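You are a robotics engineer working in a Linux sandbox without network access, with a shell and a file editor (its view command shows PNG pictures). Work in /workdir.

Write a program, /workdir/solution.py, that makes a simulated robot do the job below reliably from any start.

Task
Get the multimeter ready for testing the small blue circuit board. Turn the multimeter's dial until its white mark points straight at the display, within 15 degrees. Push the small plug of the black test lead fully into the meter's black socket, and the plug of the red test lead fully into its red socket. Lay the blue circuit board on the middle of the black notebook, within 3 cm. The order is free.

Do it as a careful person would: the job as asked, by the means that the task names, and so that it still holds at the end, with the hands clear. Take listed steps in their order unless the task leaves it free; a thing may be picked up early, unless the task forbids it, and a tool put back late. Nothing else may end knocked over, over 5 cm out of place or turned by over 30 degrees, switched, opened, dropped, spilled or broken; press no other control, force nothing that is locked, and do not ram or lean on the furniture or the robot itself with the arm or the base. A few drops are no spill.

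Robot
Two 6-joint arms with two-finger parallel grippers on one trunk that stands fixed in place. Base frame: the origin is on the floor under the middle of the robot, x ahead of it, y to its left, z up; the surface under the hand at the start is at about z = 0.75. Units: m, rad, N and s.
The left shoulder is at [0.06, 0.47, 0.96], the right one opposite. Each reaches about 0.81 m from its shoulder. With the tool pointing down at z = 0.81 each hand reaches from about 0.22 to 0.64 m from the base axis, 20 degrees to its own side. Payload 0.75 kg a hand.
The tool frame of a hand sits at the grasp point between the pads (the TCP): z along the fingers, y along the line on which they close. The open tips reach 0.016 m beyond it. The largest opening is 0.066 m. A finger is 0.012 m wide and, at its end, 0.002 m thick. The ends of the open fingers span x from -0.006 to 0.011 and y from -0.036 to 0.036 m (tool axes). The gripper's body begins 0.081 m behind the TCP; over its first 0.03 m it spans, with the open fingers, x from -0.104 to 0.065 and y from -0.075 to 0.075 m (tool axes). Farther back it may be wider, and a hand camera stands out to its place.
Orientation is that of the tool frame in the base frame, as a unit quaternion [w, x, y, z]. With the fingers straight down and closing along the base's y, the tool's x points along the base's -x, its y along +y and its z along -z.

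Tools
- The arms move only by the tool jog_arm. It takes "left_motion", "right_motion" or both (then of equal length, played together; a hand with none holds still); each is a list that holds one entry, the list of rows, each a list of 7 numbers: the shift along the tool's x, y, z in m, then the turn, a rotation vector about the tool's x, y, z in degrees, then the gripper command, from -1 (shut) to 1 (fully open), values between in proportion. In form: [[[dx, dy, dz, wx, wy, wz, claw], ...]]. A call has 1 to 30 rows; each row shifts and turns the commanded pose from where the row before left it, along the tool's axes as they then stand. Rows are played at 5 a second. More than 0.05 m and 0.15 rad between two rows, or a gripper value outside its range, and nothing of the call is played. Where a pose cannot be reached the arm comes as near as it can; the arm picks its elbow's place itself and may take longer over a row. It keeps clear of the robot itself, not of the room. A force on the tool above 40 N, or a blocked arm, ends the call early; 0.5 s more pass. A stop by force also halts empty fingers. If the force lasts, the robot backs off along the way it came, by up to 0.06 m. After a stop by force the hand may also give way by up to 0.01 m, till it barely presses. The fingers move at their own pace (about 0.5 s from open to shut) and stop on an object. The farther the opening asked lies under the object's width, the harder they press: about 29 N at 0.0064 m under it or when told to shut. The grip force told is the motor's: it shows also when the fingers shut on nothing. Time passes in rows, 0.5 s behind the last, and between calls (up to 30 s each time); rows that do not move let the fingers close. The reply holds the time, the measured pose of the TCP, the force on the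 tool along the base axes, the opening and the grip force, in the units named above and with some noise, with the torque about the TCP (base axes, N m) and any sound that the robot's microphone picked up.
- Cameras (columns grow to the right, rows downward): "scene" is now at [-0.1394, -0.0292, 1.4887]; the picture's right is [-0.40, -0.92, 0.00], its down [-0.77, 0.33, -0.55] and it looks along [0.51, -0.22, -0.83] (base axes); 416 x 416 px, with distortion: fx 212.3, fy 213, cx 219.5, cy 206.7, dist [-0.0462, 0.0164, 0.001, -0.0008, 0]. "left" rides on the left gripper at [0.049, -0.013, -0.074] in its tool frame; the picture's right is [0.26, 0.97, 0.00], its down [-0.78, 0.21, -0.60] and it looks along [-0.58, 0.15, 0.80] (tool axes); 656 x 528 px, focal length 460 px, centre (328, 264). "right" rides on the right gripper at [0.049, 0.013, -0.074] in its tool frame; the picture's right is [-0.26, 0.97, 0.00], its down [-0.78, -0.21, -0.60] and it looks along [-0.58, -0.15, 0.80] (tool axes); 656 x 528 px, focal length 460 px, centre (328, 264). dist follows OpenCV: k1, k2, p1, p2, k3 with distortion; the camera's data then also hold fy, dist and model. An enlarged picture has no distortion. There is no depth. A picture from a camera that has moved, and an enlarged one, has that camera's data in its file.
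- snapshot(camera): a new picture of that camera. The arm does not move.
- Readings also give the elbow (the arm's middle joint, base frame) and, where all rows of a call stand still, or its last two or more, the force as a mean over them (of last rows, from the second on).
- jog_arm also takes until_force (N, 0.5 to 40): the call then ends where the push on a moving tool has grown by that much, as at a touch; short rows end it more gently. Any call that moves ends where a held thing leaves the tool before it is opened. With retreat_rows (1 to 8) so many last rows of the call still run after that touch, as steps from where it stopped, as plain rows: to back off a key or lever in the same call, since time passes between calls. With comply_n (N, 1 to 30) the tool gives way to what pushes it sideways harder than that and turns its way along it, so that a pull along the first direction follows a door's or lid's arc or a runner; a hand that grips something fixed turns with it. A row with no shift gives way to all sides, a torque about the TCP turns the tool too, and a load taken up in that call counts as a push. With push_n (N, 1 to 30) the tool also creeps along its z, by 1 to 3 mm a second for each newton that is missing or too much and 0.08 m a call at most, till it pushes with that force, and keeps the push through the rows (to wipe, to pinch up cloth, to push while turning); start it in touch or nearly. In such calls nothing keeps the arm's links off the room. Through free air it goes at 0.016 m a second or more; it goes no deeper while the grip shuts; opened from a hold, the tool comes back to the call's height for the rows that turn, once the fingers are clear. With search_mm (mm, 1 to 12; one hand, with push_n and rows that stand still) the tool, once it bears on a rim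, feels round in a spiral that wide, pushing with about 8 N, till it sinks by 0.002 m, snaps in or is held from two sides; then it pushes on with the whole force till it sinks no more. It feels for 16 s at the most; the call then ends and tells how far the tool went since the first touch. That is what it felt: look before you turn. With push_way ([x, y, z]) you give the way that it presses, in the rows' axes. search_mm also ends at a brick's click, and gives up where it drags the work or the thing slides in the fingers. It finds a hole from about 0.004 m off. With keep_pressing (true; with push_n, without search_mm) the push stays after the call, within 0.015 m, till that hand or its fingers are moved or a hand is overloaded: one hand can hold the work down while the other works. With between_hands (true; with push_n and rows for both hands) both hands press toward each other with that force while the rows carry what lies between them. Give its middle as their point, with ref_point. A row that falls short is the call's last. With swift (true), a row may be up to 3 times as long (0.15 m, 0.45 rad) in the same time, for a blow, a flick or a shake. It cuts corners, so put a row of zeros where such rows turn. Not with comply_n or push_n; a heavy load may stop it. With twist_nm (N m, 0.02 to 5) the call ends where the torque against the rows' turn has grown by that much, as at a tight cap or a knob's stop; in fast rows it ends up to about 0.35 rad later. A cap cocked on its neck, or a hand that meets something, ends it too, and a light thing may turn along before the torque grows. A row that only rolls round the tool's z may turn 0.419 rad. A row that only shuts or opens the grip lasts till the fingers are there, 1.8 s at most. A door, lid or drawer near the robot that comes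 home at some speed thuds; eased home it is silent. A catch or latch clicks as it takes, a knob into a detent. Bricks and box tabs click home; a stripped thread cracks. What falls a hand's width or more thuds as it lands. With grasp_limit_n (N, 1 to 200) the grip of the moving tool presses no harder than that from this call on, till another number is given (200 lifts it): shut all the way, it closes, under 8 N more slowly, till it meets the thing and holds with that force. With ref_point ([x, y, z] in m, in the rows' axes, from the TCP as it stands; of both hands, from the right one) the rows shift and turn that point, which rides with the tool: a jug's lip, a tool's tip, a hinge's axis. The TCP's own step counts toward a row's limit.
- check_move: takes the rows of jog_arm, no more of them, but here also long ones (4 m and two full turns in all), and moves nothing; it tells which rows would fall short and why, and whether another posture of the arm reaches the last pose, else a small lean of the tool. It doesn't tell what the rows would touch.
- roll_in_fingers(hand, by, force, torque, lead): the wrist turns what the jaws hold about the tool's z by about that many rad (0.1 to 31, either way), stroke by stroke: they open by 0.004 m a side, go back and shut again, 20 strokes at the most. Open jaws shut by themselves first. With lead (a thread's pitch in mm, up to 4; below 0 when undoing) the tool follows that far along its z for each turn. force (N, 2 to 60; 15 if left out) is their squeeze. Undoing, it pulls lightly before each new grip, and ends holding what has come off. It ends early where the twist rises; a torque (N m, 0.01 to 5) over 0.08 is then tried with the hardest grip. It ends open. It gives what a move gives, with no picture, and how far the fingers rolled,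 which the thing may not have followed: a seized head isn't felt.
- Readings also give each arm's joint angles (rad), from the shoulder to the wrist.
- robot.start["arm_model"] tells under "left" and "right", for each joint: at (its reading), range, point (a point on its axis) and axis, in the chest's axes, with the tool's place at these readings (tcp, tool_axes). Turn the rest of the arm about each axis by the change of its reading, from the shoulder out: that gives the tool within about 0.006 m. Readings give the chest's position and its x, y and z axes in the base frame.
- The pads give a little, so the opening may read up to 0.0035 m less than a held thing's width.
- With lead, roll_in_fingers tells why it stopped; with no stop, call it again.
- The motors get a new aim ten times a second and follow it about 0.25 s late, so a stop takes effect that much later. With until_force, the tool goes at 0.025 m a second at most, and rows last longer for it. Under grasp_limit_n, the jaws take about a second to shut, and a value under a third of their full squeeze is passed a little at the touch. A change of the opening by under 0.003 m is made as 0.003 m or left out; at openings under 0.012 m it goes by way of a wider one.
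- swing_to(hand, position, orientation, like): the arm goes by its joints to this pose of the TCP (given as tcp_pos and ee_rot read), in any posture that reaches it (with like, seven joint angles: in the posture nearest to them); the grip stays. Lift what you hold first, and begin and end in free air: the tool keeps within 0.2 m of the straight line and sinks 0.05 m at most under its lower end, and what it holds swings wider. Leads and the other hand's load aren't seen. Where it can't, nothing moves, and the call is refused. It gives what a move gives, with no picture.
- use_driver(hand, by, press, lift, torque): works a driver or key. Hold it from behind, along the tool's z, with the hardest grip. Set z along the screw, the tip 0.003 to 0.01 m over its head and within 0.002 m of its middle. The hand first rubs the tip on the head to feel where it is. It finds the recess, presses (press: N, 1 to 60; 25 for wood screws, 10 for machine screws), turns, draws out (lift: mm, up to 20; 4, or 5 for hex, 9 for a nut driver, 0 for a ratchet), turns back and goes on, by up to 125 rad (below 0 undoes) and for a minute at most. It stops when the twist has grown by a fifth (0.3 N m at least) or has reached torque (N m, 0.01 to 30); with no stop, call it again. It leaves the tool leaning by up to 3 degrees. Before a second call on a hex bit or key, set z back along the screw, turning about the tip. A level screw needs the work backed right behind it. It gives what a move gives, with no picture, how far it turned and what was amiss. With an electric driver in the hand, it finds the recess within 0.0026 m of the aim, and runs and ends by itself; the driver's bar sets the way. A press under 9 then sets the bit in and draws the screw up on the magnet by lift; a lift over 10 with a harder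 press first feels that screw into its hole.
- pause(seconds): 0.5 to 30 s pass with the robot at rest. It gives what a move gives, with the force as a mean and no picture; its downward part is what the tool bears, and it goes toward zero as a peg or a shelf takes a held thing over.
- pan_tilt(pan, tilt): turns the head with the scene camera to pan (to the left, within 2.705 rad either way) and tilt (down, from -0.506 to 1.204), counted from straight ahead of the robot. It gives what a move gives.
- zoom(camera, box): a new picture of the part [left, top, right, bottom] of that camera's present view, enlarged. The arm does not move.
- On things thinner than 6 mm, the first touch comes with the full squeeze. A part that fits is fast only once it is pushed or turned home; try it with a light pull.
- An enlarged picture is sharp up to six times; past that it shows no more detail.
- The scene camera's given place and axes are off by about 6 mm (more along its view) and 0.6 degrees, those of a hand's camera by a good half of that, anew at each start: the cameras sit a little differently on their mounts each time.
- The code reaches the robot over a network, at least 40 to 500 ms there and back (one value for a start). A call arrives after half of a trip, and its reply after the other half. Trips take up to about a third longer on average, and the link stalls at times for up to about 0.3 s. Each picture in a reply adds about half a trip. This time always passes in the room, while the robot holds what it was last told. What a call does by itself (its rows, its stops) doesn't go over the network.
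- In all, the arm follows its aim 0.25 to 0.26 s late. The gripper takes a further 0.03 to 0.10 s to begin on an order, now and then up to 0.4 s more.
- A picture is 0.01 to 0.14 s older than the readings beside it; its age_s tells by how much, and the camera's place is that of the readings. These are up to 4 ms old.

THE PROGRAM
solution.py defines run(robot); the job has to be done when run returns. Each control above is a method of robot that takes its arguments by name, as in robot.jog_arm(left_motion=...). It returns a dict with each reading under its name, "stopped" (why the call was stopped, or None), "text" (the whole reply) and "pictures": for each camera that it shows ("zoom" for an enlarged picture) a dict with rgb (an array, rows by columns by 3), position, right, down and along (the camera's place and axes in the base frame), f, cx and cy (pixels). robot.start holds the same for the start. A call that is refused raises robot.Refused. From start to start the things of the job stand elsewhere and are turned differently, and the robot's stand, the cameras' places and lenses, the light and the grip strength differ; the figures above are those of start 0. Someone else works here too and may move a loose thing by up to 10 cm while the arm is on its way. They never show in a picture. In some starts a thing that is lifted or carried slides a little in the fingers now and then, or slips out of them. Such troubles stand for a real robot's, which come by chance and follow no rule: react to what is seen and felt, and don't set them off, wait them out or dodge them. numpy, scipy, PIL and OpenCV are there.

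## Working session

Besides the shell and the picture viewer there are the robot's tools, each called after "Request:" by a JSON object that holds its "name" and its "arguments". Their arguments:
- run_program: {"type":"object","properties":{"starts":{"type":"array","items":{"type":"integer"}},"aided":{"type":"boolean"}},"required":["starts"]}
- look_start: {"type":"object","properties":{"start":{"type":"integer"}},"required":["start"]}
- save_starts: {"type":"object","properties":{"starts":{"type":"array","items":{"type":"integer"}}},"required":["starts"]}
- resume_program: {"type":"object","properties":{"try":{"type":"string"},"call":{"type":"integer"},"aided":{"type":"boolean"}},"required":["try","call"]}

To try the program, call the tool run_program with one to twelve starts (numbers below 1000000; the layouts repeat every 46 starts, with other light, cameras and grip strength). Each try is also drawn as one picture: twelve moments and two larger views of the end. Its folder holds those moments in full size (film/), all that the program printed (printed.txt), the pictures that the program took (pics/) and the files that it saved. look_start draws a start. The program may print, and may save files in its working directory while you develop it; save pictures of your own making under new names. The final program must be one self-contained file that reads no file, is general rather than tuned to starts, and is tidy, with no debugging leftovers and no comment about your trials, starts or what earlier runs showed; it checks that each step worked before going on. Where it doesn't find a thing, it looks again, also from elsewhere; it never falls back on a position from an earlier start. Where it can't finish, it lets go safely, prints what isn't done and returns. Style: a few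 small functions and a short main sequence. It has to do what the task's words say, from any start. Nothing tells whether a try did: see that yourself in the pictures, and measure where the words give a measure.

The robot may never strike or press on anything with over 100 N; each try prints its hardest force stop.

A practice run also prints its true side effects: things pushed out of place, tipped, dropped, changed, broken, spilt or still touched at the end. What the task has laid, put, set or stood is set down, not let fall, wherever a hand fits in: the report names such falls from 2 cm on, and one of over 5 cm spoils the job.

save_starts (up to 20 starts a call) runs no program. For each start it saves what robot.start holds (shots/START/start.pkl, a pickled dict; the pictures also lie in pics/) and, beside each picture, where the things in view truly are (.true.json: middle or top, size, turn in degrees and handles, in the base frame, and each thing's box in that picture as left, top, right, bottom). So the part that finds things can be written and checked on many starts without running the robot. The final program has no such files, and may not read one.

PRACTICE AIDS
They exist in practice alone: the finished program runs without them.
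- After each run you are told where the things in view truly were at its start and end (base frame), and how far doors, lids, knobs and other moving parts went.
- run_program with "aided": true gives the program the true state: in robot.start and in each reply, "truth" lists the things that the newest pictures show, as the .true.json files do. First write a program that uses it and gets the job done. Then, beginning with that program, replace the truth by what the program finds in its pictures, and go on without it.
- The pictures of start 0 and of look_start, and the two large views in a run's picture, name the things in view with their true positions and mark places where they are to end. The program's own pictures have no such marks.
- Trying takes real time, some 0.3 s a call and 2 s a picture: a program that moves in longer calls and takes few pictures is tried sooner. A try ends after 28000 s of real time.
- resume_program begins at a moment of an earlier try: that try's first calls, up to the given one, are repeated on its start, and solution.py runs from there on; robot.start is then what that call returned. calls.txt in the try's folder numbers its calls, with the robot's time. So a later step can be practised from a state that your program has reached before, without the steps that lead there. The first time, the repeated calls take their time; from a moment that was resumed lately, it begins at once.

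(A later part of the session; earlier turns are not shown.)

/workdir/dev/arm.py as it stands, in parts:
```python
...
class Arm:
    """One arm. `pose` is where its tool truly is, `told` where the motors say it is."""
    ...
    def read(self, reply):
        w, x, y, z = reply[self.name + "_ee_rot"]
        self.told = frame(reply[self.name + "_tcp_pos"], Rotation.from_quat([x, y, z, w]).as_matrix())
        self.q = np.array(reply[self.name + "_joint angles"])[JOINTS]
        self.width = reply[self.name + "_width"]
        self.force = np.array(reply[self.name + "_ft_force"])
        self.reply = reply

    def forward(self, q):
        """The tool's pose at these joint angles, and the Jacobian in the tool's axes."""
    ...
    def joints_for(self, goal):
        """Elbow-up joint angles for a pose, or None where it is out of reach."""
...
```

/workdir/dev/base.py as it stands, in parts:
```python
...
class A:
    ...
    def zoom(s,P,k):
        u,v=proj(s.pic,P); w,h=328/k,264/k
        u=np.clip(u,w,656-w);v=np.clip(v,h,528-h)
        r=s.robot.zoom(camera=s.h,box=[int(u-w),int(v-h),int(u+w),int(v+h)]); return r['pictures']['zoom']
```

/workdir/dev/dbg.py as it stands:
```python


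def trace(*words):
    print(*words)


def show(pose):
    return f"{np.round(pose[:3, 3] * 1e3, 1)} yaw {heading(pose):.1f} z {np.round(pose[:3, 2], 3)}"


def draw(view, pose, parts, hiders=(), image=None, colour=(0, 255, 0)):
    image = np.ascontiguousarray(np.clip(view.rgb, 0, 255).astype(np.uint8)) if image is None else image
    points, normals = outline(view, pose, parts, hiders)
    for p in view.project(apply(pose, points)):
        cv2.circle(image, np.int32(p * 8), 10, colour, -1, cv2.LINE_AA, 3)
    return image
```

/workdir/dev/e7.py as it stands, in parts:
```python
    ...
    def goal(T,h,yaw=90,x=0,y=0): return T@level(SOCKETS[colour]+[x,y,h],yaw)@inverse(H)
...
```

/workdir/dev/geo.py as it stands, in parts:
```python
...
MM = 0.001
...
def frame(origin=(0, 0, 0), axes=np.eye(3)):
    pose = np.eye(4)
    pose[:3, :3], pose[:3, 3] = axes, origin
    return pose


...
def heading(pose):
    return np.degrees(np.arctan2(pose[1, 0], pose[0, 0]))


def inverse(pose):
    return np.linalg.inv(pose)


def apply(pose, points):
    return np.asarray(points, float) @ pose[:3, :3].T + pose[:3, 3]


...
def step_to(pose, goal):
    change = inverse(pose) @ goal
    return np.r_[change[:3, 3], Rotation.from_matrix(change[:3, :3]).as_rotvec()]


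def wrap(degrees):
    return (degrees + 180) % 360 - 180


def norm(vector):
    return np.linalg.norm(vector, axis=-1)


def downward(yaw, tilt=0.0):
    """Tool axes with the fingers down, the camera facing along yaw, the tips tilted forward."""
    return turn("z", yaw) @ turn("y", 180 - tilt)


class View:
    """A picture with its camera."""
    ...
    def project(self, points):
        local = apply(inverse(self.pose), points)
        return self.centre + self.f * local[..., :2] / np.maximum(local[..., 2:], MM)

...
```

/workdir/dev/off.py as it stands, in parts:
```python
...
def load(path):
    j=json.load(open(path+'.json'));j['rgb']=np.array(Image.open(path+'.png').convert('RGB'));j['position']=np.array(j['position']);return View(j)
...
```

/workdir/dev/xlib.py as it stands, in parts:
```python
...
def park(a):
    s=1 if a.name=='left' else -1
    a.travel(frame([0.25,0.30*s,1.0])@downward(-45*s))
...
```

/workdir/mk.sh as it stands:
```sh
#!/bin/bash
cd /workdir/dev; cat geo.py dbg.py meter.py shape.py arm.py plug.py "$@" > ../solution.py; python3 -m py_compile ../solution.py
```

```bash
cd /workdir; cat $(ls -d runs/* | tail -1)/printed.txt | cut -c1-220 | head -90
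```

```text
start 26 meter [408.6  48.1 776.8] plug [0.2 0.4 2.7] [ 14.1 -17.2  -6.1] []
  creep [-0.5 -0.2 -0.2] -> [0.  0.3 0.1] change [ 0.8 -0.3 -0.4] did [ 2  0  0 -2  0 -2] lead [  3.1 -33.5   5.2  -1.   -6.9  -1.6]
at 0 0 3 26 meter [408.8  48.3 777.1] plug [-0.6 -0.2  2.8] [ 9.3 -9.7 -6.1] []
  creep [ 0.1  3.6 -0.2] -> [ 0.2  0.9 -1. ] change [-5.   3.9 -8. ] did [-3  5 -7  0  0 -2] lead [-5.2 13.2 -8.7 -1.5 -5.9  1.8]
  creep [ 0.2  0.9 -1. ] -> [ 1.5 -1.4  0.2] change [-1.6 -1.9  0.4] did [-2  1 -8  2  0  4] lead [ -4.1 -33.7  -2.   -3.6  -5.4  -0.5]
at 3 0 3 24 meter [412.1  46.6 776.7] plug [0.3 0.  3.9] [-2.   1.4 -9.1] []
  creep [ 0.2 -0.3  0.9] -> [ 0.5 -1.7 -0.5] change [ 0.3  1.9 -0.5] did [-2  6 -6  2 -1 -4] lead [ -3.   15.1 -10.3  -4.5   3.    3.2]
  creep [ 0.5 -1.7 -0.5] -> [ 0.6  0.4 -0.3] change [ 1.5 -4.3  6.8] did [ 5 -4  4 -7  1  9] lead [ -0.1 -32.1   7.1   4.    0.2  -7.7]
at 0 0 3 24 meter [412.1  45.7 776.8] plug [-0.2  0.3  2.9] [ 17.1 -16.1  -6.6] []
  creep [-0.9  0.2 -1.9] -> [-1.3  1.5 -1.8] change [ 0.3 -4.1  0.8] did [0 0 2 0 6 2] lead [  0.  -36.8   9.5   1.6  -6.7  -7.2]
  creep [-1.3  1.5 -1.8] -> [1.1 1.1 1.7] change [-1.1 -1.7 -3.6] did [ 0 -7 -2  5  0 -6] lead [ -3.7 -32.5  -7.5  -2.6  -8.   -2.1]
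  creep [1.1 1.1 1.7] -> [ 1.8 -1.8 -1.3] change [-2.2  5.  -3.1] did [ -1  14 -16  -2   0   0] lead [-4.9 10.8 -5.6 -0.5 -2.  -1.5]
at 0 0 5 25 meter [411.   46.4 776.7] plug [ 3.2 -2.8  4.3] [-14.7  16.4   2. ] []
  creep [ 2.4 -0.2 -1.5] -> [-0.7 -1.1 -0.9] change [-2.6 -7.4 10.9] did [-6 -5  9  2  0 -5] lead [ -1.6 -34.6   6.1  -4.7  -1.6   5.4]
  creep [-0.7 -1.1 -0.9] -> [-1.2 -0.4 -0.5] change [ 2.  -3.   2.5] did [0 0 2 0 1 0] lead [  5.1 -35.3   5.   -4.5  -2.4   3.8]
at 3 0 5 26 meter [410.9  46.3 776.7] plug [3.5 1.2 4.2] [10.4 -9.6 -7.5] []
  creep [-1.4 -3.5 -0.5] -> [0.7 0.9 0.6] change [ 6.  -4.2  5.6] did [ 7 -9  8  0 -1  0] lead [  2.7 -31.2   0.7  -1.7  -0.2   2.8]
  creep [0.7 0.9 0.6] -> [ 0.5 -0.4 -1.5] change [-1.7  2.1 -1.4] did [  0  11 -12  -2   7   5] lead [-3.8  6.   5.  -1.3 -8.4  0.3]
at 0 0 5 25 meter [411.2  45.5 776.9] plug [ 0.2 -0.   3.6] [-15.   14.8   3.1] []
  creep [-1.  -0.2 -3.3] -> [ 0.2  0.  -2.7] change [ 0.7 -8.4  4.7] did [ 2 -2  0 -5 -4  4] lead [  1.5 -35.3   4.5   1.4  -1.1  -3. ]
  creep [ 0.2  0.  -2.7] -> [ 1.9 -0.1  0.4] change [-0.8 -8.   6.5] did [ 2 -7  2  0  2  0] lead [ -4.9 -36.7  10.1   2.3  -2.8  -4.7]
  creep [ 1.9 -0.1  0.4] -> [-1.4  0.8  0.5] change [-1.8 -1.3  5. ] did [-4 -3 10  3  0 -7] lead [ -4.  -32.5   2.1   1.   -1.7   0.6]
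at 0 0 7 28 meter [411.2  45.1 776.9] plug [-0.8  1.9  7.1] [ 15.9 -19.3  -4.8] []
  creep [-1.8  3.8  0.6] -> [-1.1  1.5 -2.1] change [ -3.1   8.9 -15.9] did [ -1  10 -12   0  -2   2] lead [ -5.8  14.2 -15.2   0.8   4.3   1. ]
  creep [-1.1  1.5 -2.1] -> [ 1.7 -1.6  0.6] change [-1.2 -2.7 -2.4] did [ -2   2 -15   0   7   1] lead [ -4.4 -36.8   0.2  -0.4  -6.2  -1.6]
at 3 0 7 24 meter [412.3  45.3 776.7] plug [ 3.1 -1.9  8.1] [-1.6  0.7 -9.1] []
  creep [ 2.1 -3.1  0.5] -> [ 2.6 -0.2  1. ] change [ 2.  -5.3 13. ] did [ 3 -7 12  2 -5  0] lead [  1.  -32.6   1.3  -0.8   2.1  -0.4]
  creep [ 2.6 -0.2  1. ] -> [-0.6  0.4  0.2] change [-2.2 -0.5  6. ] did [-1 -2  8  2  0 -7] lead [ -2.1 -30.3  -1.3  -4.6   4.1   5.5]
at 0 0 7 25 meter [412.   45.3 776.8] plug [-0.1  0.7  6.9] [ 15.5 -15.9  -5.8] []
  creep [-2.1  5.2 -4.6] -> [-1.6  1.8 -1.3] change [-5.6 -3.8 -9.3] did [-6 -2 -8 -4  7  6] lead [ -4.5 -35.4  -1.6  -1.2  -6.1   1.1]
  creep [-1.6  1.8 -1.3] -> [ 2.  -2.   2.1] change [-0.9  0.5 -6.4] did [ -1   0 -12   0   0   3] lead [ -4.7 -33.   -1.2   2.5  -3.9  -4.8]
  creep [ 2.  -2.   2.1] -> [ 1.   0.5 -1.9] change [1.  0.9 6.4] did [ 3  5  3  2 -2 -2] lead [ 2.6 12.4  0.7 -3.4 -0.8  0. ]
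at 5 0 12 23 meter [412.1  45.4 776.7] plug [ 4.4 -1.6 10.5] [-5.4  6.1  3. ] []
  creep [3.2 0.6 4.8] -> [-0.3 -0.1  0.9] change [-3.1 10.5 -2.2] did [-5  9  0  2 -2 -3] lead [ -2.8  17.6 -12.3  -5.2   5.5   4.1]
  creep [-0.3 -0.1  0.9] -> [-0.9  0.2 -1.5] change [ 0.7  2.9 -2.7] did [ 2  5 -2  0  0  0] lead [ 3.5 12.4 -7.2 -5.  -0.1  3.2]
at 5 0 5 24 meter [412.2  45.6 777. ] plug [4.7 0.2 3.1] [-14.   16.7   1.5] []
  creep [0.4 0.3 2.1] -> [-0.3  0.6  0.4] change [-0.4  5.7 -3.9] did [ 0  4 -1  0  0  0] lead [  2.9  15.8 -11.6  -5.3   1.4   3.6]
at 5 0 1 26 meter [412.2  45.7 777. ] plug [4.4 0.3 1.4] [-8.3  9.4  3.8] []
   f 4 23 meter [412.4  45.5 777.3] plug [4.4 1.  0. ] [-6.   4.9 10.1] []
   f 8 23 meter [412.6  45.5 777.3] plug [4.4 1.  0.1] [-13.2  12.   12.2] []
   f 14 22 meter [412.7  46.1 777.2] plug [ 5.1  2.6 -0.7] [-11.6   7.   14.5] []
after 0.75 in hand [ 4.6 -0.2 21.5] yaw -0.7 z [-0.259 -0.    -0.966] width 0.0078
  creep [ -5.5  -0.4 -10.6] -> [ 0.1  1.1 -2.1] change [  5.  -23.1   6.5] did [  4 -18   2   3   7  -7] lead [  3.9 -37.5  10.7  -3.4 -12.7   0.4]
  creep [ 0.1  1.1 -2.1] -> [ 0.2 -0.7  0. ] change [-1.9 -4.3  1.4] did [-2 -5  5  0 -9 -3] lead [ -2.7 -34.3   3.4  -3.6  -1.9   3.6]
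  creep [ 0.2 -0.7  0. ] -> [0.3 0.6 1.2] change [ 0.8 -1.2  2.5] did [ 2 -5  5  0  0  2] lead [  2.6 -29.4  -1.2  -3.6  -0.2   2.3]
at 4 0 12 23 meter [412.6  46.2 776.5] plug [ 3.5 -0.1 13.9] [ 18.  -18.9  -5.1] []
  creep [2.5 0.3 8.6] -> [-1.9  0.8  0.2] change [ -1.8  21.3 -11.2] did [-2 17 -2  0  0  1] lead [ -3.1  21.6 -22.5  -4.9   6.6   2. ]
  creep [-1.9  0.8  0.2] -> [-0.6  0.4 -1.2] change [ 1.1  4.  -8.1] did [ 2  6 -8 -3  0  0] lead [  1.5  18.2 -19.1   0.4   2.4   0.5]
at 4 0 5 22 meter [412.8  46.  777. ] plug [3.5 0.5 3.3] [-13.9  15.3   3.4] []
  creep [0.1 0.5 2.3] -> [ 2.6 -0.7 -0.1] change [-0.4  7.  -5.8] did [  0  12 -16   5   2   0] lead [  0.5  14.  -10.1  -3.9   3.2   0.2]
at 4 0 1 25 meter [412.6  46.2 776.8] plug [ 4.8 -2.7  1.5] [-14.7  16.    2.6] []
   f 4 25 meter [412.9  46.4 776.7] plug [ 4.5 -2.3  1. ] [ 3.6 -4.9  7.8] []
   f 8 25 meter [412.8  46.7 776.7] plug [ 4.6 -2.2  1. ] [-4.7  2.1  9.6] []
   f 14 21 meter [413.3  48.9 777.1] plug [ 4.9 -0.8 -0.3] [ 2.1 -7.5 17.5] []
after 0.7 in hand [ 4.6 -0.6 20.1] yaw -1.1 z [-0.251  0.009 -0.968] width 0.0078
  creep [ -1.8  -0.8 -11. ] -> [ 1.7  0.4 -2.4] change [  1.7 -29.7  19.9] did [  3 -17   3  -1   8  -2] lead [  1.8 -41.6  18.5  -1.5  -8.9  -0.3]
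  creep [ 1.7  0.4 -2.4] -> [-0.2  1.5  0.4] change [-2.8 -8.4  9. ] did [ -2 -12  18  -2  -2   2] lead [ -5.2 -35.7   7.3   0.7  -3.   -2.9]
  creep [-0.2  1.5  0.4] -> [-0.9  0.  -0.6] change [-1.6  3.5 -5.5] did [-1  1  0  3 -5 -5] lead [ -3.7  15.4 -12.6  -2.3  -0.    1.8]
at 3 0 12 24 meter [413.2  48.7 776.8] plug [ 3.2  0.9 11.3] [-9.3 11.3  3.3] []
  creep [ 0.7 -0.3  6.3] -> [-0.1 -0.3 -1.4] change [  0.5  16.3 -10. ] did [  0  21 -18   0   2   2] lead [ 2.7 11.4 -9.5 -2.5  1.3  1.2]
  creep [-0.1 -0.3 -1.4] -> [ 0.2  0.5 -1.3] change [ 0.3 -4.3  3.6] did [ 1  0  2 -1  0  3] lead [  1.8 -33.2   3.9  -2.4   3.   -0. ]
at 3 0 5 22 meter [412.9  48.7 776.9] plug [ 2.8 -0.4  3.8] [ 17.4 -17.8  -7.7] []
  creep [1.1 0.1 2.6] -> [0.5 0.5 2.3] change [-1.1  6.  -2.4] did [ 0  2 -2  0  3 -2] lead [ -4.9  20.8 -11.5  -0.2   1.2  -1.5]
at 3 0 1 22 meter [413.1  48.7 777. ] plug [2.3 0.1 3.2] [-10.5  10.6   6.6] []
   f 4 23 meter [413.4  48.7 777. ] plug [2.  0.  1.2] [-6.8  4.1  9.6] []
   f 8 23 meter [413.5  48.6 777.1] plug [2.  0.2 1.2] [-13.5   9.8  14.1] []
   f 14 22 meter [413.7  48.9 777.2] plug [2.5 1.1 0.6] [-11.7   4.6  19.2] []
after 0.76 in hand [ 4.2 -0.3 19.5] yaw -0.9 z [-0.245  0.009 -0.969] width 0.0078
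  creep [-2.9 -0.6 -9.9] -> [ 2.1 -0.9 -2.4] change [  3.  -24.3  12.7] did [  2 -15   2   3  -2  -9] lead [  4.7 -39.1  13.   -6.4  -3.3   6.9]
  creep [ 2.1 -0.9 -2.4] -> [-1.4  0.3  0.9] change [ -1.5 -10.8  13.8] did [ -3 -14  21   2   0   0] lead [ -2.1 -35.    6.8  -4.3  -4.4   4.8]
  creep [-1.4  0.3  0.9] -> [-0.6 -1.2 -1.4] change [ 1.4  4.9 -6.9] did [ 0  7 -7 -2 -5  0] lead [  4.6  13.4 -10.5  -4.5   2.7   5.2]
at 2 0 12 24 meter [413.7  48.6 776.7] plug [ 3.2  0.3 10.9] [-14.4  16.5   2.1] []
  creep [ 1.  -1.3  5.8] -> [0.7 0.6 0.5] change [ 1.2 13.1 -5.2] did [  3  15 -12   0   7   4] lead [ 2.7 12.1 -5.4 -4.2 -2.9  2. ]
  creep [0.7 0.6 0.5] -> [ 0.3  0.6 -1.1] change [-1.4  1.2 -0.5] did [ 0  4 -2  0  0  0] lead [-4.7 10.2 -3.7 -4.4 -3.2  2.1]
at 2 0 5 22 meter [413.7  48.7 776.9] plug [ 1.4 -0.5  3.8] [-13.   13.3   3.1] []
  creep [1.2 0.5 2.6] -> [ 0.3 -0.8  0.4] change [-1.7  6.4 -3.1] did [-3  7 -5  0  0 -2] lead [-4.1 11.3 -0.5 -4.8 -4.8  4.6]
at 2 0 1 22 meter [413.9  48.8 777. ] plug [ 2.6 -0.4  1.4] [-16.   16.1   4.4] []
   f 4 22 meter [414.1  48.8 777.2] plug [ 2.7 -0.4  1.3] [-13.6  10.8   7.9] []
   f 8 22 meter [414.4  49.2 777.1] plug [ 2.5 -0.4  1.4] [-5.2  0.5 13.4] []
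   f 14 19 meter [414.6  49.8 777.2] plug [3.3 0.4 0.8] [-2.1 -5.2 17.9] []
after 0.74 in hand [ 4.3 -0.2 19.1] yaw -0.9 z [-0.231  0.011 -0.973] width 0.0078
  creep [ -2.4  -2.2 -10.9] -> [ 0.7 -0.1 -2.5] change [  4.4 -30.2  21. ] did [  4 -23  14   0   2  -4] lead [  4.3 -37.8   9.2  -1.7   0.1   0.9]
  creep [ 0.7 -0.1 -2.5] -> [ 0.2 -0.8  0.7] change [-1.  -8.   7.3] did [-4 -7  2  1  4 -5] lead [ -2.1 -39.1  14.   -1.6  -4.2   2.8]
  creep [ 0.2 -0.8  0.7] -> [-0.1  0.1  0.9] change [0.8 0.5 1.5] did [ 2 -4  5  0  0  2] lead [  3.5 -34.8   8.3  -1.7  -0.9   2.5]
at 1 0 12 23 meter [414.7  49.2 776.7] plug [ 0.9  0.9 13.2] [ 17.  -17.   -6.3] []
  creep [ 1.  -0.   8.2] -> [-1.5  1.  -1.3] change [ -0.3  21.3 -13.1] did [  0  23 -11   0   0   0] lead [  2.8  15.  -13.7  -2.6   0.2   3. ]
  creep [-1.5  1.  -1.3] -> [ 0.2 -0.2 -0.8] change [ 0.2 -0.3 -4.6] did [ 0  4 -8  0  0  0] lead [  2.5  13.2 -12.7  -2.2   2.1   2.3]
at 1 0 5 23 meter [415.4  47.7 777.2] plug [0.6 1.2 3.9] [-15.4  17.7   2.2] []
  creep [-0.4  0.5  3.1] -> [ 0.8 -0.9  1.8] change [ 0.3  9.9 -8.9] did [  2   8 -13   0   3   1] lead [ 2.7 13.5 -6.4 -2.  -3.5  1.7]
at 1 0 1 22 meter [416.5  45.9 776.9] plug [0.8 1.4 3.1] [-15.   18.4   2.4] []
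```

```bash
cd /workdir; python3 - <<'E'
import pickle,numpy as np
np.set_printoptions(suppress=True,linewidth=200)
s=pickle.load(open('shots/1/start.pkl','rb'))
print(s.keys());print(s['arm_model']);print(s['text'][:1500])
print({k:(v if k!='rgb' else v.shape) for k,v in s['pictures']['left'].items()})
print({k:(v if k!='rgb' else v.shape) for k,v in s['pictures']['scene'].items()})
E
cat > a12.py <<'E'
exec(''.join(open(f'dev/{n}.py').read() for n in ('geo','dbg','meter','shape','arm','off')))
L=pickle.load(open('runs/011_start1/log.pkl','rb'))
class R: start=pickle.load(open('shots/1/start.pkl','rb'))
a=Arm(R,'left')
def ik(p,q):
    q=q.copy()
    for _ in range(20):
        f,J=a.forward(q);q+=np.linalg.solve(J,step_to(f,p))
    return q
q0=a.joints_for(L[0][5])
for tag,t,dq,q,told,cmd,f,tq in L[4:60]:
    qs=ik(told,q0)
    print(tag[:1],np.round((qs-q0-q)*1e3,1),np.round((ik(cmd,q0)-qs)*1e3,1))
E
python3 a12.py
```

```text
dict_keys(['stopped', 'text', 'clock', 'left_tcp_pos', 'left_ee_rot', 'left_ft_force', 'left_ft_torque', 'left_width', 'left_gripper_force', 'left_joint angles', 'left_elbow', 'right_tcp_pos', 'right_ee_rot', 'right_ft_force', 'right_ft_torque', 'right_width', 'right_gripper_force', 'right_joint angles', 'right_elbow', 'chest position', 'chest axes', 'head pan, tilt', 'pictures', 'arm_model'])
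{'left': {'at': [0.92066, 0.37402, 0.0, 1.10322, 0.00017, 1.67709, 0.91874], 'range': [[-3.05433, 3.05433], [-1.81514, 1.22173], [0.0, 0.0], [0.03491, 3.10669], [-3.05433, 3.05433], [-1.8326, 2.19911], [-3.05433, 3.05433]], 'point': [[0.06, 0.47, -0.0481], [0.06, 0.47, 0.0], [0.06, 0.47, 0.0], [0.1599, 0.3386, 0.2575], [0.2805, 0.1801, 0.2762], [0.3407, 0.1009, 0.2855], [0.3399, 0.1019, 0.1808]], 'axis': [[0.0, 0.0, -1.0], [0.796, 0.6053, 0.0], [0.0, 0.0, 0.0], [0.796, 0.6053, 0.0], [-0.6027, 0.7925, -0.0934], [0.796, 0.6053, -0.0002], [0.0079, -0.0101, 0.9999]], 'slides': [False, False, False, False, False, False, False], 'tcp': [0.3392, 0.1029, 0.0858], 'tool_axes': [[-1.0, 0.001, 0.0071], [0.0011, 0.9999, 0.0101], [-0.0071, 0.0101, -0.9999]]}, 'right': {'at': [0.71873, 0.16755, 0.0, 1.39033, -0.00105, 1.59645, 0.71663], 'range': [[-3.05433, 3.05433], [-1.81514, 1.22173], [0.0, 0.0], [0.03491, 3.10669], [-3.05433, 3.05433], [-1.8326, 2.19911], [-3.05433, 3.05433]], 'point': [[0.06, -0.47, -0.048], [0.06, -0.47, 0.0], [0.06, -0.47, 0.0], [0.1418, -0.3984, 0.2859], [0.2923, -0.2667, 0.2885], [0.3676, -0.2009, 0.2898], [0.3667, -0.2018, 0.185]], 'axis': [[0.0, 0.0, 1.0], [-0.6585, 0.7526, 0.0], [0.0, 0.0, 0.0], [-0.6585, 0.7526, 0.0], [0.7525, 0.6584, 0.0129], [-0.6585, 0.7526, -0.001], [-0.0089, -0.0091, -0.9999]], 'slides': [False, False, False, False, False, False, False], 'tcp': [0.3659, -0.2027, 0.09], 'tool_axes': [[-1.0, -0.0014, 0.0081], [-0.0015, 1.0, -0.0091], [-0.0081, -0.0091, -0.9999]]}}
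clock: 0.0
left_tcp_pos: [0.3393, 0.1027, 1.046]
left_ee_rot: [-0.003, 0.001, 1.0, 0.005]
left_ft_force: [-1.9, 0.6, 0.1]
left_ft_torque: [-0.01, -0.05, -0.01]
left_width: 0.066
left_gripper_force: 0.1
left_joint angles: [0.92, 0.374, 0.0, 1.103, 0.0, 1.677, 0.918]
left_elbow: [0.1602, 0.339, 1.2168]
right_tcp_pos: [0.3659, -0.2026, 1.0501]
right_ee_rot: [-0.004, -0.001, 1.0, -0.004]
right_ft_force: [-0.8, -0.5, 0.5]
right_ft_torque: [0.04, -0.03, 0.01]
right_width: 0.066
right_gripper_force: 0.0
right_joint angles: [0.719, 0.168, 0.0, 1.391, -0.002, 1.597, 0.717]
right_elbow: [0.1422, -0.3979, 1.2461]
chest position: [-0.0001, 0.0, 0.9599]
chest axes: [[1.0, -0.0002, 0.0], [0.0002, 1.0, 0.0], [0.0, 0.0, 1.0]]
head pan, tilt: [-0.126, 1.051]
{'position': array([0.2905, 0.0884, 1.1203]), 'right': array([-0.2541,  0.9671,  0.0126]), 'down': array([0.781 , 0.1975, 0.5925]), 'along': array([ 0.5705,  0.1604, -0.8055]), 'f': 459.9, 'cx': 328.0, 'cy': 264.0, 'age_s': 0.033, 'rgb': (528, 656, 3)}
{'position': array([-0.1381, -0.0086,  1.4843]), 'right': array([-0.1252, -0.9921,  0.    ]), 'down': array([-0.8606,  0.1086, -0.4977]), 'along': array([ 0.4937, -0.0623, -0.8674]), 'f': 176.0, 'cx': 219.5, 'cy': 206.7, 'fy': 176.6, 'dist': array([-0.0462,  0.0164,  0.001 , -0.0008,  0.    ]), 'model': 'radial', 'age_s': 0.048, 'rgb': (416, 416, 3)}
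r [ 0.4 -0.5 -1.1  0.1  1.4  0.8] [ 3.1 13.5 -6.4  1.9 -9.  -0.5]
r [ 0.4 -0.1 -0.8  0.2  1.7  0.7] [ 3.2 13.1 -5.7  1.9 -9.3 -0.5]
s [ 0.6 -0.5 -0.4  0.9  0.6  0.6] [ 4.  16.5 -4.1  2.7  0.3  1.2]
s [-1.  -0.4  0.3  0.7 -2.8 -0.2] [ 4.6 16.4 -3.8 -0.6  5.3  3.5]
s [-1.7 -0.7  0.8  0.7 -0.6  0.3] [ 4.3 13.7 -2.3  2.9  6.5  1.5]
s [-1.4  0.  -0.   0.3 -0.9 -0.3] [ 4.9 12.   0.5 -2.3 -0.7  3.5]
s [-0.3 -0.5 -0.5 -3.4 -0.4  3.1] [ 2.9 12.5  3.  -1.   0.3 -2.4]
s [ 0.4  0.5  0.  -0.8  0.6  1.2] [ 3.2 14.5  2.5 -2.1  2.8  0.1]
s [-0.   0.1 -0.4  1.9  0.6 -3.2] [ 3.6 16.9 -2.1 -3.3  4.3  1.9]
s [-0.3 -0.3 -0.3  1.9 -0.7 -2.2] [ 2.9 14.3 -0.2  0.2  5.1 -0.5]
s [ 0.7  0.2 -0.9  1.1 -0.   0. ] [ 2.9 15.8  0.4  2.5  6.  -3.2]
s [-0.3  0.4  1.2 -1.1 -1.   0.3] [ 2.9 14.6  0.3 -0.9  3.4 -4. ]
s [-0.3  0.8 -0.6  0.8 -0.4 -1.4] [ 3.9 11.2  3.1 -1.2  2.3  4.2]
s [ 1.9  0.1 -0.  -3.1  0.7  2.1] [ 1.7 11.9  4.5  4.2 -2.3 -2.8]
s [-0.   0.6 -0.   0.6  0.6 -0.2] [ 0.6 12.4  6.5  3.9 -0.6 -4. ]
s [ 0.4  0.4  0.5  0.2  0.2 -0.7] [ 1.2 11.6  6.  -1.2 -0.8 -2. ]
r [ 0.4 -1.1 -0.1 -0.9 -0.9  0. ] [ 1.2 11.1  4.6 -0.1 -1.6 -2.7]
r [-0.2 -0.4 -0.6  1.2  0.7 -1.8] [ 1.8 10.4  5.1 -2.2 -3.3  1.1]
r [ 0.3 -0.5  1.2  1.  -1.  -1.1] [ 1.2 10.5  3.3 -1.9 -1.6  0.4]
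s [ 0.1 -0.2  1.1  2.2 -1.6 -0.3] [ 0.5  6.2  1.4 -4.7 -4.5 -1.9]
s [ 0.3  0.6 -0.5  1.2  0.1 -0.5] [-0.7  1.4  1.  -5.2 -7.7  4.7]
s [ 0.9  0.1 -0.  -0.9 -0.   1.6] [-2.4 -2.1 -1.5 -4.6 -3.   1.2]
s [ 0.2 -1.4  0.1  2.1  2.4 -1.1] [-2.6 -6.6  0.4 -9.  -7.   2.4]
s [-0.   0.3  0.5  1.9 -0.1 -0.9] [ -3.4 -10.3  -2.   -1.4  -5.   -2.4]
s [ 0.3  0.6 -0.2  0.3  1.7  0.6] [ -4.8 -14.6  -2.2  -1.2  -6.2  -5.3]
s [ 0.4 -0.2  1.9  0.7 -2.   0.4] [ -3.9 -17.7  -4.4  -3.1  -4.   -4.7]
s [ 0.6  0.2  0.1 -0.9 -1.4 -0.1] [ -5.1 -22.2  -4.6   5.   -6.2  -5.6]
s [ 0.2 -0.3  0.8  1.3  1.7 -3. ] [ -3.6 -25.7  -5.3   1.3  -6.7  -3.2]
s [-0.  -0.6  1.9 -0.4 -1.5  0.7] [ -3.4 -27.4  -6.4   1.5  -5.1  -6.5]
s [ 0.   1.1 -1.7 -2.   0.3  1.7] [ -4.5 -31.1   1.2   1.6 -10.4  -9. ]
s [-0.5 -0.2 -2.  -0.3  2.2  1.2] [ -4.9 -28.8  -0.5   5.4  -6.8  -9.9]
s [ 0.  -0.7 -0.1  1.2  2.1  0.7] [ -4.5 -31.3  -2.4  -0.7  -6.2  -7. ]
s [ 0.2 -1.1 -0.8  1.8 -1.  -1.4] [ -3.7 -32.9   1.4  -2.8  -6.6  -5.4]
s [-0.3 -1.1  1.1  1.1 -1.3 -1.3] [ -3.1 -32.9   1.4  -3.5  -7.8  -4.9]
s [ 0.2 -0.2 -1.3 -0.4  1.7  1.5] [ -4.6 -29.8   1.8   5.5  -9.3  -9.2]
s [-0.7  1.7 -3.5  2.7  2.3 -2.3] [ -4.7 -31.7   2.    0.9  -9.4  -6.9]
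s [-0.3 -0.1 -0.5  1.8 -1.1  0.7] [ -4.1 -31.9  -1.    0.3  -7.5  -7.4]
s [ 0.1 -0.7  0.4  0.4 -1.8 -0.7] [ -3.5 -30.3  -0.9   0.1  -8.3  -4.6]
s [ 0.5  0.5 -1.2  3.9  0.1 -4.6] [ -2.9 -30.5  -1.3  -4.9  -9.7  -2.1]
s [ 0.1 -0.9 -0.1  2.5 -1.  -4.3] [ -3.6 -26.1  -4.4   0.   -5.1  -3.9]
s [ 0.2 -0.2 -0.4 -2.3  1.2  4.7] [ -4.6 -26.8  -4.1   3.4  -6.8 -10.4]
s [-1.1  0.2 -0.6 -0.3  1.3 -0.8] [ -3.3 -26.2  -5.9  -0.1  -8.4  -5.5]
s [ 0.6 -0.6  1.8 -1.7 -1.4  1.2] [ -4.1 -26.4  -8.3   6.8  -5.2  -6.9]
r [ 0.3 -0.4 -1.6 -1.9  1.7  2.7] [ -3.7 -26.6  -4.9   7.   -8.2  -8.4]
r [-0.3  0.2 -0.4 -0.3  0.2  1. ] [ -3.1 -25.2  -5.1   5.3  -6.8  -6.7]
r [-1.2 -0.7 -0.8  2.1 -0.2 -2.8] [ -2.2 -24.3  -4.7  -4.   -5.4   2.1]
s [-1.3  0.2 -0.1  1.5 -0.7 -1.5] [ -1.1 -19.2  -3.4  -2.    0.6   2.3]
s [-1.2  0.  -0.7  0.9  0.8 -3. ] [ -0.2 -15.   -0.8   0.2  -1.4   5.2]
s [-1.4 -0.3 -0.5  1.1  0.  -2.3] [  1.  -10.7   1.   -0.5  -1.1   1.1]
s [-0.5 -0.1  0.6 -1.4  0.4  0.1] [ 1.1 -6.9  0.9  3.5  0.1 -1.8]
s [-0.8 -1.   1.6  0.8 -0.1 -1. ] [ 2.4 -2.   1.9 -0.2 -1.   0.7]
s [ 0.3 -0.5  0.2 -0.7  1.4  0.7] [ 2.3  1.5 -3.7  0.7  2.1  0.5]
s [ 0.  -0.9 -1.  -2.6  0.8  3.1] [ 3.5  5.9 -2.5 -0.8  3.1 -0.3]
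s [ 0.4 -1.3  0.7 -0.8 -1.9  0.4] [ 1.1 10.3 -2.2  1.9  1.3 -1.1]
s [ 0.2 -0.2 -1.   3.5  0.3 -3.1] [ 2.4 13.2  1.5 -3.9  0.6  0.9]
s [ 0.6  0.4  0.1  1.7 -0.4 -0.7] [ 3.  14.6  2.4 -0.7  2.8 -0.1]
```

```bash
cd /workdir; cp dev/arm.py dev/arm1.py; cat > dev/arm.py <<'E'


JOINTS = [0, 1, 3, 4, 5, 6]
OPENING = 66 * MM
TIP = np.array([2.8, 0.0, 16.0]) * MM
STIFFNESS = np.array([43, 265, 227, 10, 37, 10.4])


class Arm:
    """One arm. `aim` holds its commanded joint angles, `q` the measured ones; with `offsets`
    added these give `pose`, where the tool truly is."""

    def __init__(self, robot, name):
        self.robot, self.name = robot, name
        model = robot.start["arm_model"][name]
        chest = frame(robot.start["chest position"], np.transpose(robot.start["chest axes"]))
        self.zero = np.array(model["at"])[JOINTS]
        self.limits = np.array(model["range"])[JOINTS]
        self.points = apply(chest, np.array(model["point"])[JOINTS])
        axes = np.array(model["axis"])[JOINTS] @ chest[:3, :3].T
        self.axes = axes / norm(axes)[:, None]
        self.tool = chest @ frame(model["tcp"], Rotation.from_matrix(np.transpose(model["tool_axes"])).as_matrix())
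        self.offsets, self.mount = np.zeros(6), np.zeros(3)
        self.leads = np.array([[-3.3, -30, -5, -1, -6, -5], [3.3, 13, 3, 1, 2, 0]]) * 0.001
        self.read(robot.start)
        self.aim, self.claw = self.q, 1.0
        self.lens = View(robot.start["pictures"][name])
        self.lens.pose = inverse(self.forward(self.q)[0]) @ self.lens.pose

    def read(self, reply):
        w, x, y, z = reply[self.name + "_ee_rot"]
        told = frame(reply[self.name + "_tcp_pos"], Rotation.from_quat([x, y, z, w]).as_matrix())
        q = np.array(reply[self.name + "_joint angles"])[JOINTS]
        pose, jacobian = self.forward(q)
        weights = np.array([4, 4, 4, 0.7, 0.7, 0.7])
        system = np.vstack([jacobian * weights[:, None], np.eye(6)])
        self.q = q + np.linalg.lstsq(system, np.r_[step_to(pose, told) * weights, np.zeros(6)], rcond=None)[0]
        self.width = reply[self.name + "_width"]
        self.force = np.array(reply[self.name + "_ft_force"])
        self.reply = reply

    def forward(self, q):
        """The tool's pose at these joint angles, and the Jacobian in the tool's axes."""
        pose, axes, points = np.eye(4), [], []
        for axis, point, angle in zip(self.axes, self.points, q - self.zero):
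            axes.append(pose[:3, :3] @ axis)
            points.append(apply(pose, point))
            rotation = cv2.Rodrigues(axis * angle)[0]
            pose = pose @ frame(point - rotation @ point, rotation)
        pose = pose @ self.tool
        shifts = np.cross(axes, pose[:3, 3] - points)
        return pose, np.hstack([shifts @ pose[:3, :3], np.array(axes) @ pose[:3, :3]]).T

    def error(self, q, offsets):
        return inverse(self.forward(q)[0]) @ self.forward(q + offsets)[0]

    @property
    def pose(self):
        return self.forward(self.q + self.offsets)[0]

    def joints_for(self, goal, near=None):
        """Elbow-up joint readings for a pose, or None where it is out of reach."""
        out = goal[:3, 3] - 0.2 * goal[:3, 2] - self.points[1]
        bearing = np.degrees(np.arctan2(out[1], out[0]))
        if norm(out) > 0.606:
            return None
        q = np.array([np.radians(bearing) * self.axes[0, 2], 0.5, 1.2, 0.0, 1.3, 0.0])
        q[5] = np.radians(wrap(heading(goal) - 180 - bearing)) * -self.axes[0, 2]
        q = q if near is None else near + self.offsets
        for _ in range(30):
            pose, jacobian = self.forward(q)
            miss = step_to(pose, goal)
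            if norm(miss) < 1e-5:
                q = q - self.offsets
                inside = (q > self.limits[:, 0] + 0.03) & (q < self.limits[:, 1] - 0.03)
                return q if inside.all() else None
            q = q + np.clip(np.linalg.solve(jacobian, miss), -0.3, 0.3)
        return None

    def play(self, aims, **options):
        rows = []
        for aim in aims:
            step = step_to(self.forward(self.aim)[0], self.forward(aim)[0])
            rows.append([*step[:3].tolist(), *np.degrees(step[3:]).tolist(), float(self.claw)])
            self.aim = aim
        for first in range(0, len(rows), 30):
            self.read(self.robot.jog_arm(**{self.name + "_motion": [rows[first:first + 30]]}, **options))
            if self.reply["stopped"]:
                self.aim = self.q
                return False
        return True

    def travel(self, goal, stride=0.04):
        """Goes to a pose through free air, straight as far as the joints allow."""
        start, end = self.pose, self.joints_for(goal)
        for count in range(1, 120):
            aims = []
            for share in np.arange(1, count + 1) / count:
                q = self.q + (end - self.q) * share
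                pose = frame(start[:3, 3] + (goal - start)[:3, 3] * share, self.forward(q + self.offsets)[0][:3, :3])
                straight = self.joints_for(pose, q)
                aims.append(q if straight is None else straight)
            poses = [self.forward(aim)[0] for aim in [self.aim] + aims]
            steps = np.array([step_to(a, b) for a, b in zip(poses, poses[1:])])
            if norm(steps[:, :3]).max() < stride and norm(steps[:, 3:]).max() < 0.14:
                return self.play(aims)

    def shift(self, change, stride=0.008, **options):
        """Turns the joints by this much, each command leading its joint by the friction."""
        jacobian = self.forward(self.q)[1]
        moving, side = abs(change) * norm(jacobian[:3].T).clip(0.05) > 0.25 * MM, (change > 0).astype(int)
        start = np.where(moving, self.q + self.leads[side, range(6)], self.aim)
        count = int(max(norm(jacobian[:3] @ change) / stride, norm(jacobian[3:] @ change) / 0.1)) + 1
        before = self.q
        done = self.play([start + change * moving * k / count for k in range(count + 1)], **options)
        moved = moving & ((self.q - before) * np.sign(change) > 0.002) & done
        self.leads[side[moved], moved] += 0.4 * ((self.aim - self.q)[moved] - self.leads[side[moved], moved])
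        trace("   shift", np.round(change * 1e3, 1), np.round((self.q - before) * 1e3, 1), np.round((self.aim - self.q) * 1e3, 1))
        return done

    def glide(self, goal, **options):
        return self.shift(self.joints_for(goal, self.q) - self.q, **options)

    def creep(self, point, target, **options):
        """Brings a point of the tool to a place by the three big joints alone."""
        change = np.zeros(6)
        for _ in range(3):
            pose, jacobian = self.forward(self.q + self.offsets + change)
            rates = jacobian[:3, :3] + np.cross(jacobian[3:, :3].T, point).T
            change[:3] += np.linalg.solve(rates, apply(inverse(pose), target) - point)
        return self.shift(change, **options)

    def grip(self, width, **options):
        self.claw = np.clip(2 * width / OPENING - 1, -1, 1)
        self.play([self.aim] * 3, **options)

    def look(self, point=None, zoom=1.0):
        """A picture from the hand's camera, whole or enlarged round a point."""
        if point is None:
            picture = self.robot.snapshot(camera=self.name)["pictures"][self.name]
        else:
            half = self.lens.size / zoom / 2
            middle = self.lens.project(apply(inverse(self.pose), point) - self.mount)
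            middle = np.clip(middle, half, self.lens.size - half)
            corners = np.int32([*(middle - half), *(middle + half)]).tolist()
            picture = self.robot.zoom(camera=self.name, box=corners)["pictures"]["zoom"]
        view = View(picture)
        view.pose = self.pose @ frame(self.mount) @ inverse(self.forward(self.q)[0]) @ view.pose
        return view

E
sed -n '/    def find_mount/,$p' dev/arm1.py >> dev/arm.py
cat > dev/e10.py <<'E'
def run(robot):
    arms=[Arm(robot,'left'),Arm(robot,'right')];a=arms[0]
    for b in arms: park(b)
    G=frame([0.42,0.02,0.85])@downward(-90,20)
    a.travel(G);a.glide(G)
    rng=np.random.default_rng(0)
    for mode in ('creep','glide'):
        for k in range(8):
            g=frame(rng.uniform(-4,4,3)*MM)@G;E=[]
            for _ in range(3):
                if mode=='creep': a.creep(TIP,apply(g,TIP))
                else: a.glide(g)
                E.append(np.round((apply(a.pose,TIP)-apply(g,TIP))*1e3,1))
            trace(mode,*E)
E
./mk.sh xlib.py e10.py
```

```text
(no output)
```

Request:
{"name": "run_program", "arguments": {"starts": [1], "aided": true}}

```text
start 1: the program ran to its end; ended at 56 s after 52 calls; force stops 0; side effects: none; picture: runs/013_start1/film.png
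truly, at the start (base frame, m): range dial middle [0.417, 0.065, 0.78], turned to 45.0 degrees (shut 0.0, open 270.0); multimeter middle [0.417, 0.069, 0.763], turned 4.0 degrees; test lead plug middle [0.38, -0.029, 0.757], turned -94.0 degrees; salvaged circuit board middle [0.42, -0.127, 0.754], turned -109.0 degrees; notebook middle [0.583, -0.048, 0.756], turned -89.0 degrees; test probe middle [0.341, -0.21, 0.756], turned -90.0 degrees; spare circuit board middle [0.42, -0.19, 0.754], turned -90.0 degrees; test lead middle [0.35, 0.198, 0.752]; test probe middle [0.403, 0.24, 0.755], turned -89.0 degrees; ruler middle [0.476, -0.31, 0.751], turned -90.0 degrees; glass fuse middle [0.542, -0.253, 0.757], turned -98.0 degrees; small battery middle [0.529, 0.188, 0.759], turned -78.0 degrees; case screw middle [0.552, 0.107, 0.756], turned 50.0 degrees; small battery middle [0.511, 0.246, 0.759], turned -87.0 degrees; case screw middle [0.566, 0.097, 0.756], turned -50.0 degrees; steel parts dish middle [0.35, -0.43, 0.771], turned -90.0 degrees
truly, at the end (base frame, m): range dial middle [0.417, 0.065, 0.78], turned to 45.0 degrees (shut 0.0, open 270.0); multimeter middle [0.417, 0.069, 0.763], turned 4.0 degrees; test lead plug middle [0.38, -0.029, 0.757], turned -94.0 degrees; salvaged circuit board middle [0.42, -0.127, 0.754], turned -109.0 degrees; notebook middle [0.583, -0.048, 0.756], turned -89.0 degrees; case screw middle [0.552, 0.107, 0.756], turned 50.0 degrees; case screw middle [0.566, 0.097, 0.756], turned -50.0 degrees; screw tray middle [0.575, 0.1, 0.756], turned -94.0 degrees; case screw middle [0.579, 0.106, 0.756], turned 5.0 degrees; case screw middle [0.594, 0.094, 0.756], turned -10.0 degrees; small battery middle [0.529, 0.188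, 0.759], turned -78.0 degrees; test lead middle [0.35, 0.198, 0.752]; spare circuit board middle [0.42, -0.19, 0.754], turned -90.0 degrees; small battery middle [0.574, 0.189, 0.759], turned -98.0 degrees; test probe middle [0.341, -0.21, 0.756], turned -90.0 degrees; test probe middle [0.403, 0.24, 0.755], turned -89.0 degrees
truly, parts that move: range dial turns from 0 (shut) to 270 (open) degrees: 45 at the start, 45 to 45 on the way, 45 at the end
 shift [ 1.4  2.3 -2.9 -5.1  3.7  8.4] [ 0.3  3.3 -5.3 -0.2  5.6  3.2] [ 4.  10.  -3.6 -7.7 -1.1  5.4]
glide [ 0.  -0.3  2. ] [ 0.3 -0.2  0.8] [ 0.1 -0.4  0.4]
   shift [  7.5   5.1   5.8  -4.7 -12.6   8.8] [  3.2   4.7   4.2  -0.3 -11.    0.2] [ 7.2 10.9  6.9 -7.2 -7.7 10.9]
   shift [ 4.3  0.4  1.6 -4.3 -1.6  8.6] [ 4.   0.2  4.4  0.1 -3.   0.8] [ 5.  10.8  3.2 -7.3 -5.4 10.2]
   shift [ 0.4  0.2 -2.8 -4.4  1.3  7.9] [ 2.   4.4 -8.9 -1.8  5.6  6.3] [ 3.   6.3  1.1 -5.5 -4.2  3.9]
glide [1.6 0.8 0.9] [-0.7 -0.  -0.5] [-0.8 -1.4 -0.5]
   shift [-3.4 -8.4  9.  -2.4 -2.5  0.1] [-2.4 -7.8 10.8  0.2 -5.8  0.2] [ -3.1 -31.6   2.9  -5.5  -2.9   3.7]
   shift [-1.  -0.5 -1.9 -2.7  3.3 -0.1] [-0.6 -0.4 -0.3 -1.4  2.1  0.8] [ -2.9 -31.5  -4.2  -4.1  -0.4   2.9]
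   shift [-0.4 -0.2 -1.6 -1.3  1.3 -0.9] [-0.5 -0.3 -1.5 -0.2  0.4 -0.1] [ -2.4 -31.2  -2.7  -4.   -0.2   2.9]
glide [-0.6 -0.7 -0.7] [-0.5 -0.1 -0.5] [ 0.1 -0.2  0.1]
   shift [ -1.1 -19.   17.8  -1.    2.4  -1.8] [ -1.  -20.   21.    0.1  -0.6   0.5] [ -2.7 -30.3   0.8  -4.1   1.8   2.4]
   shift [-0.1  1.  -3.2 -1.1  3.  -2.3] [-1.3  2.6  0.2 -0.1  0.7 -1.6] [-1.3  9.1 -6.  -4.   1.1  4. ]
   shift [ 1.2 -1.6 -3.4 -1.1  2.3 -0.7] [ 4.   0.5 -1.9 -5.9  0.8  7. ] [  2.  -33.   -4.1   1.9   0.4  -3. ]
glide [-0.3  0.1 -0.3] [-0.1  0.9 -1.9] [-1.  -0.  -1.8]
   shift [ 2.   8.8 -4.2  5.2 -7.5 -5.3] [ 3.5  6.7 -1.8  6.9 -6.8 -6.6] [ 2.1 12.1 -5.  -0.7 -5.6 -0.8]
   shift [-1.5  2.  -2.4 -1.7 -0.7  1.3] [-1.8  0.5 -0.1 -2.9 -0.5 -2.5] [-2.2 12.4 -5.  -1.6 -5.1  1.7]
   shift [ 0.3  1.5 -2.4  1.2 -0.2  3.8] [ 0.1  0.8 -0.7 -1.3 -0.1  0.3] [-2.3 11.7 -4.2 -0.4 -5.   1.4]
glide [-1.3 -0.3  0.4] [-0.1  0.7  0. ] [ 0.1  0.7 -0.2]
   shift [  0.1   9.6 -20.1   0.6   9.2   6.6] [-0.7  7.5 -9.4  3.5 -0.7  2.4] [ -1.5  13.  -13.3  -3.9   8.8   7.1]
   shift [  0.8   2.2 -10.7  -2.9   9.9   4.2] [  1.7   3.  -10.5  -3.6   8.1   8.1] [ 2.2 11.  -7.1 -1.7  0.7 -1. ]
   shift [-0.8 -0.8 -0.2  0.7  1.9 -3.9] [-3.2 -1.1 -1.6  4.6  2.4 -7.2] [ -0.2 -30.6  -5.5  -6.3  -1.    6.2]
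glide [-0.4  0.9 -1.7] [-0.1 -0.3 -0.5] [0.8 0.1 0.8]
   shift [  0.2   6.1 -16.1  -5.6  11.2   4.9] [ -0.2   6.6 -15.8  -0.4  11.9   2.2] [-0.  10.9 -7.3 -7.3 -1.4  4. ]
   shift [ 0.4 -0.6 -0.3 -5.2 -0.7  2.7] [  0.1   0.8 -15.7  -3.    9.   -0.8] [ -0.2 -32.3   8.5  -4.2 -10.4   4.8]
   shift [ 0.3 -1.4 15.5 -2.1 -9.8  3.5] [-1.1 -0.9  8.2  0.3 -5.3  0. ] [  0.9 -31.4  10.1  -5.4  -9.6   4.7]
glide [-0.6 -0.3 -0.2] [ 1.4 -2.2  4. ] [ 1.1 -0.8  2. ]
```

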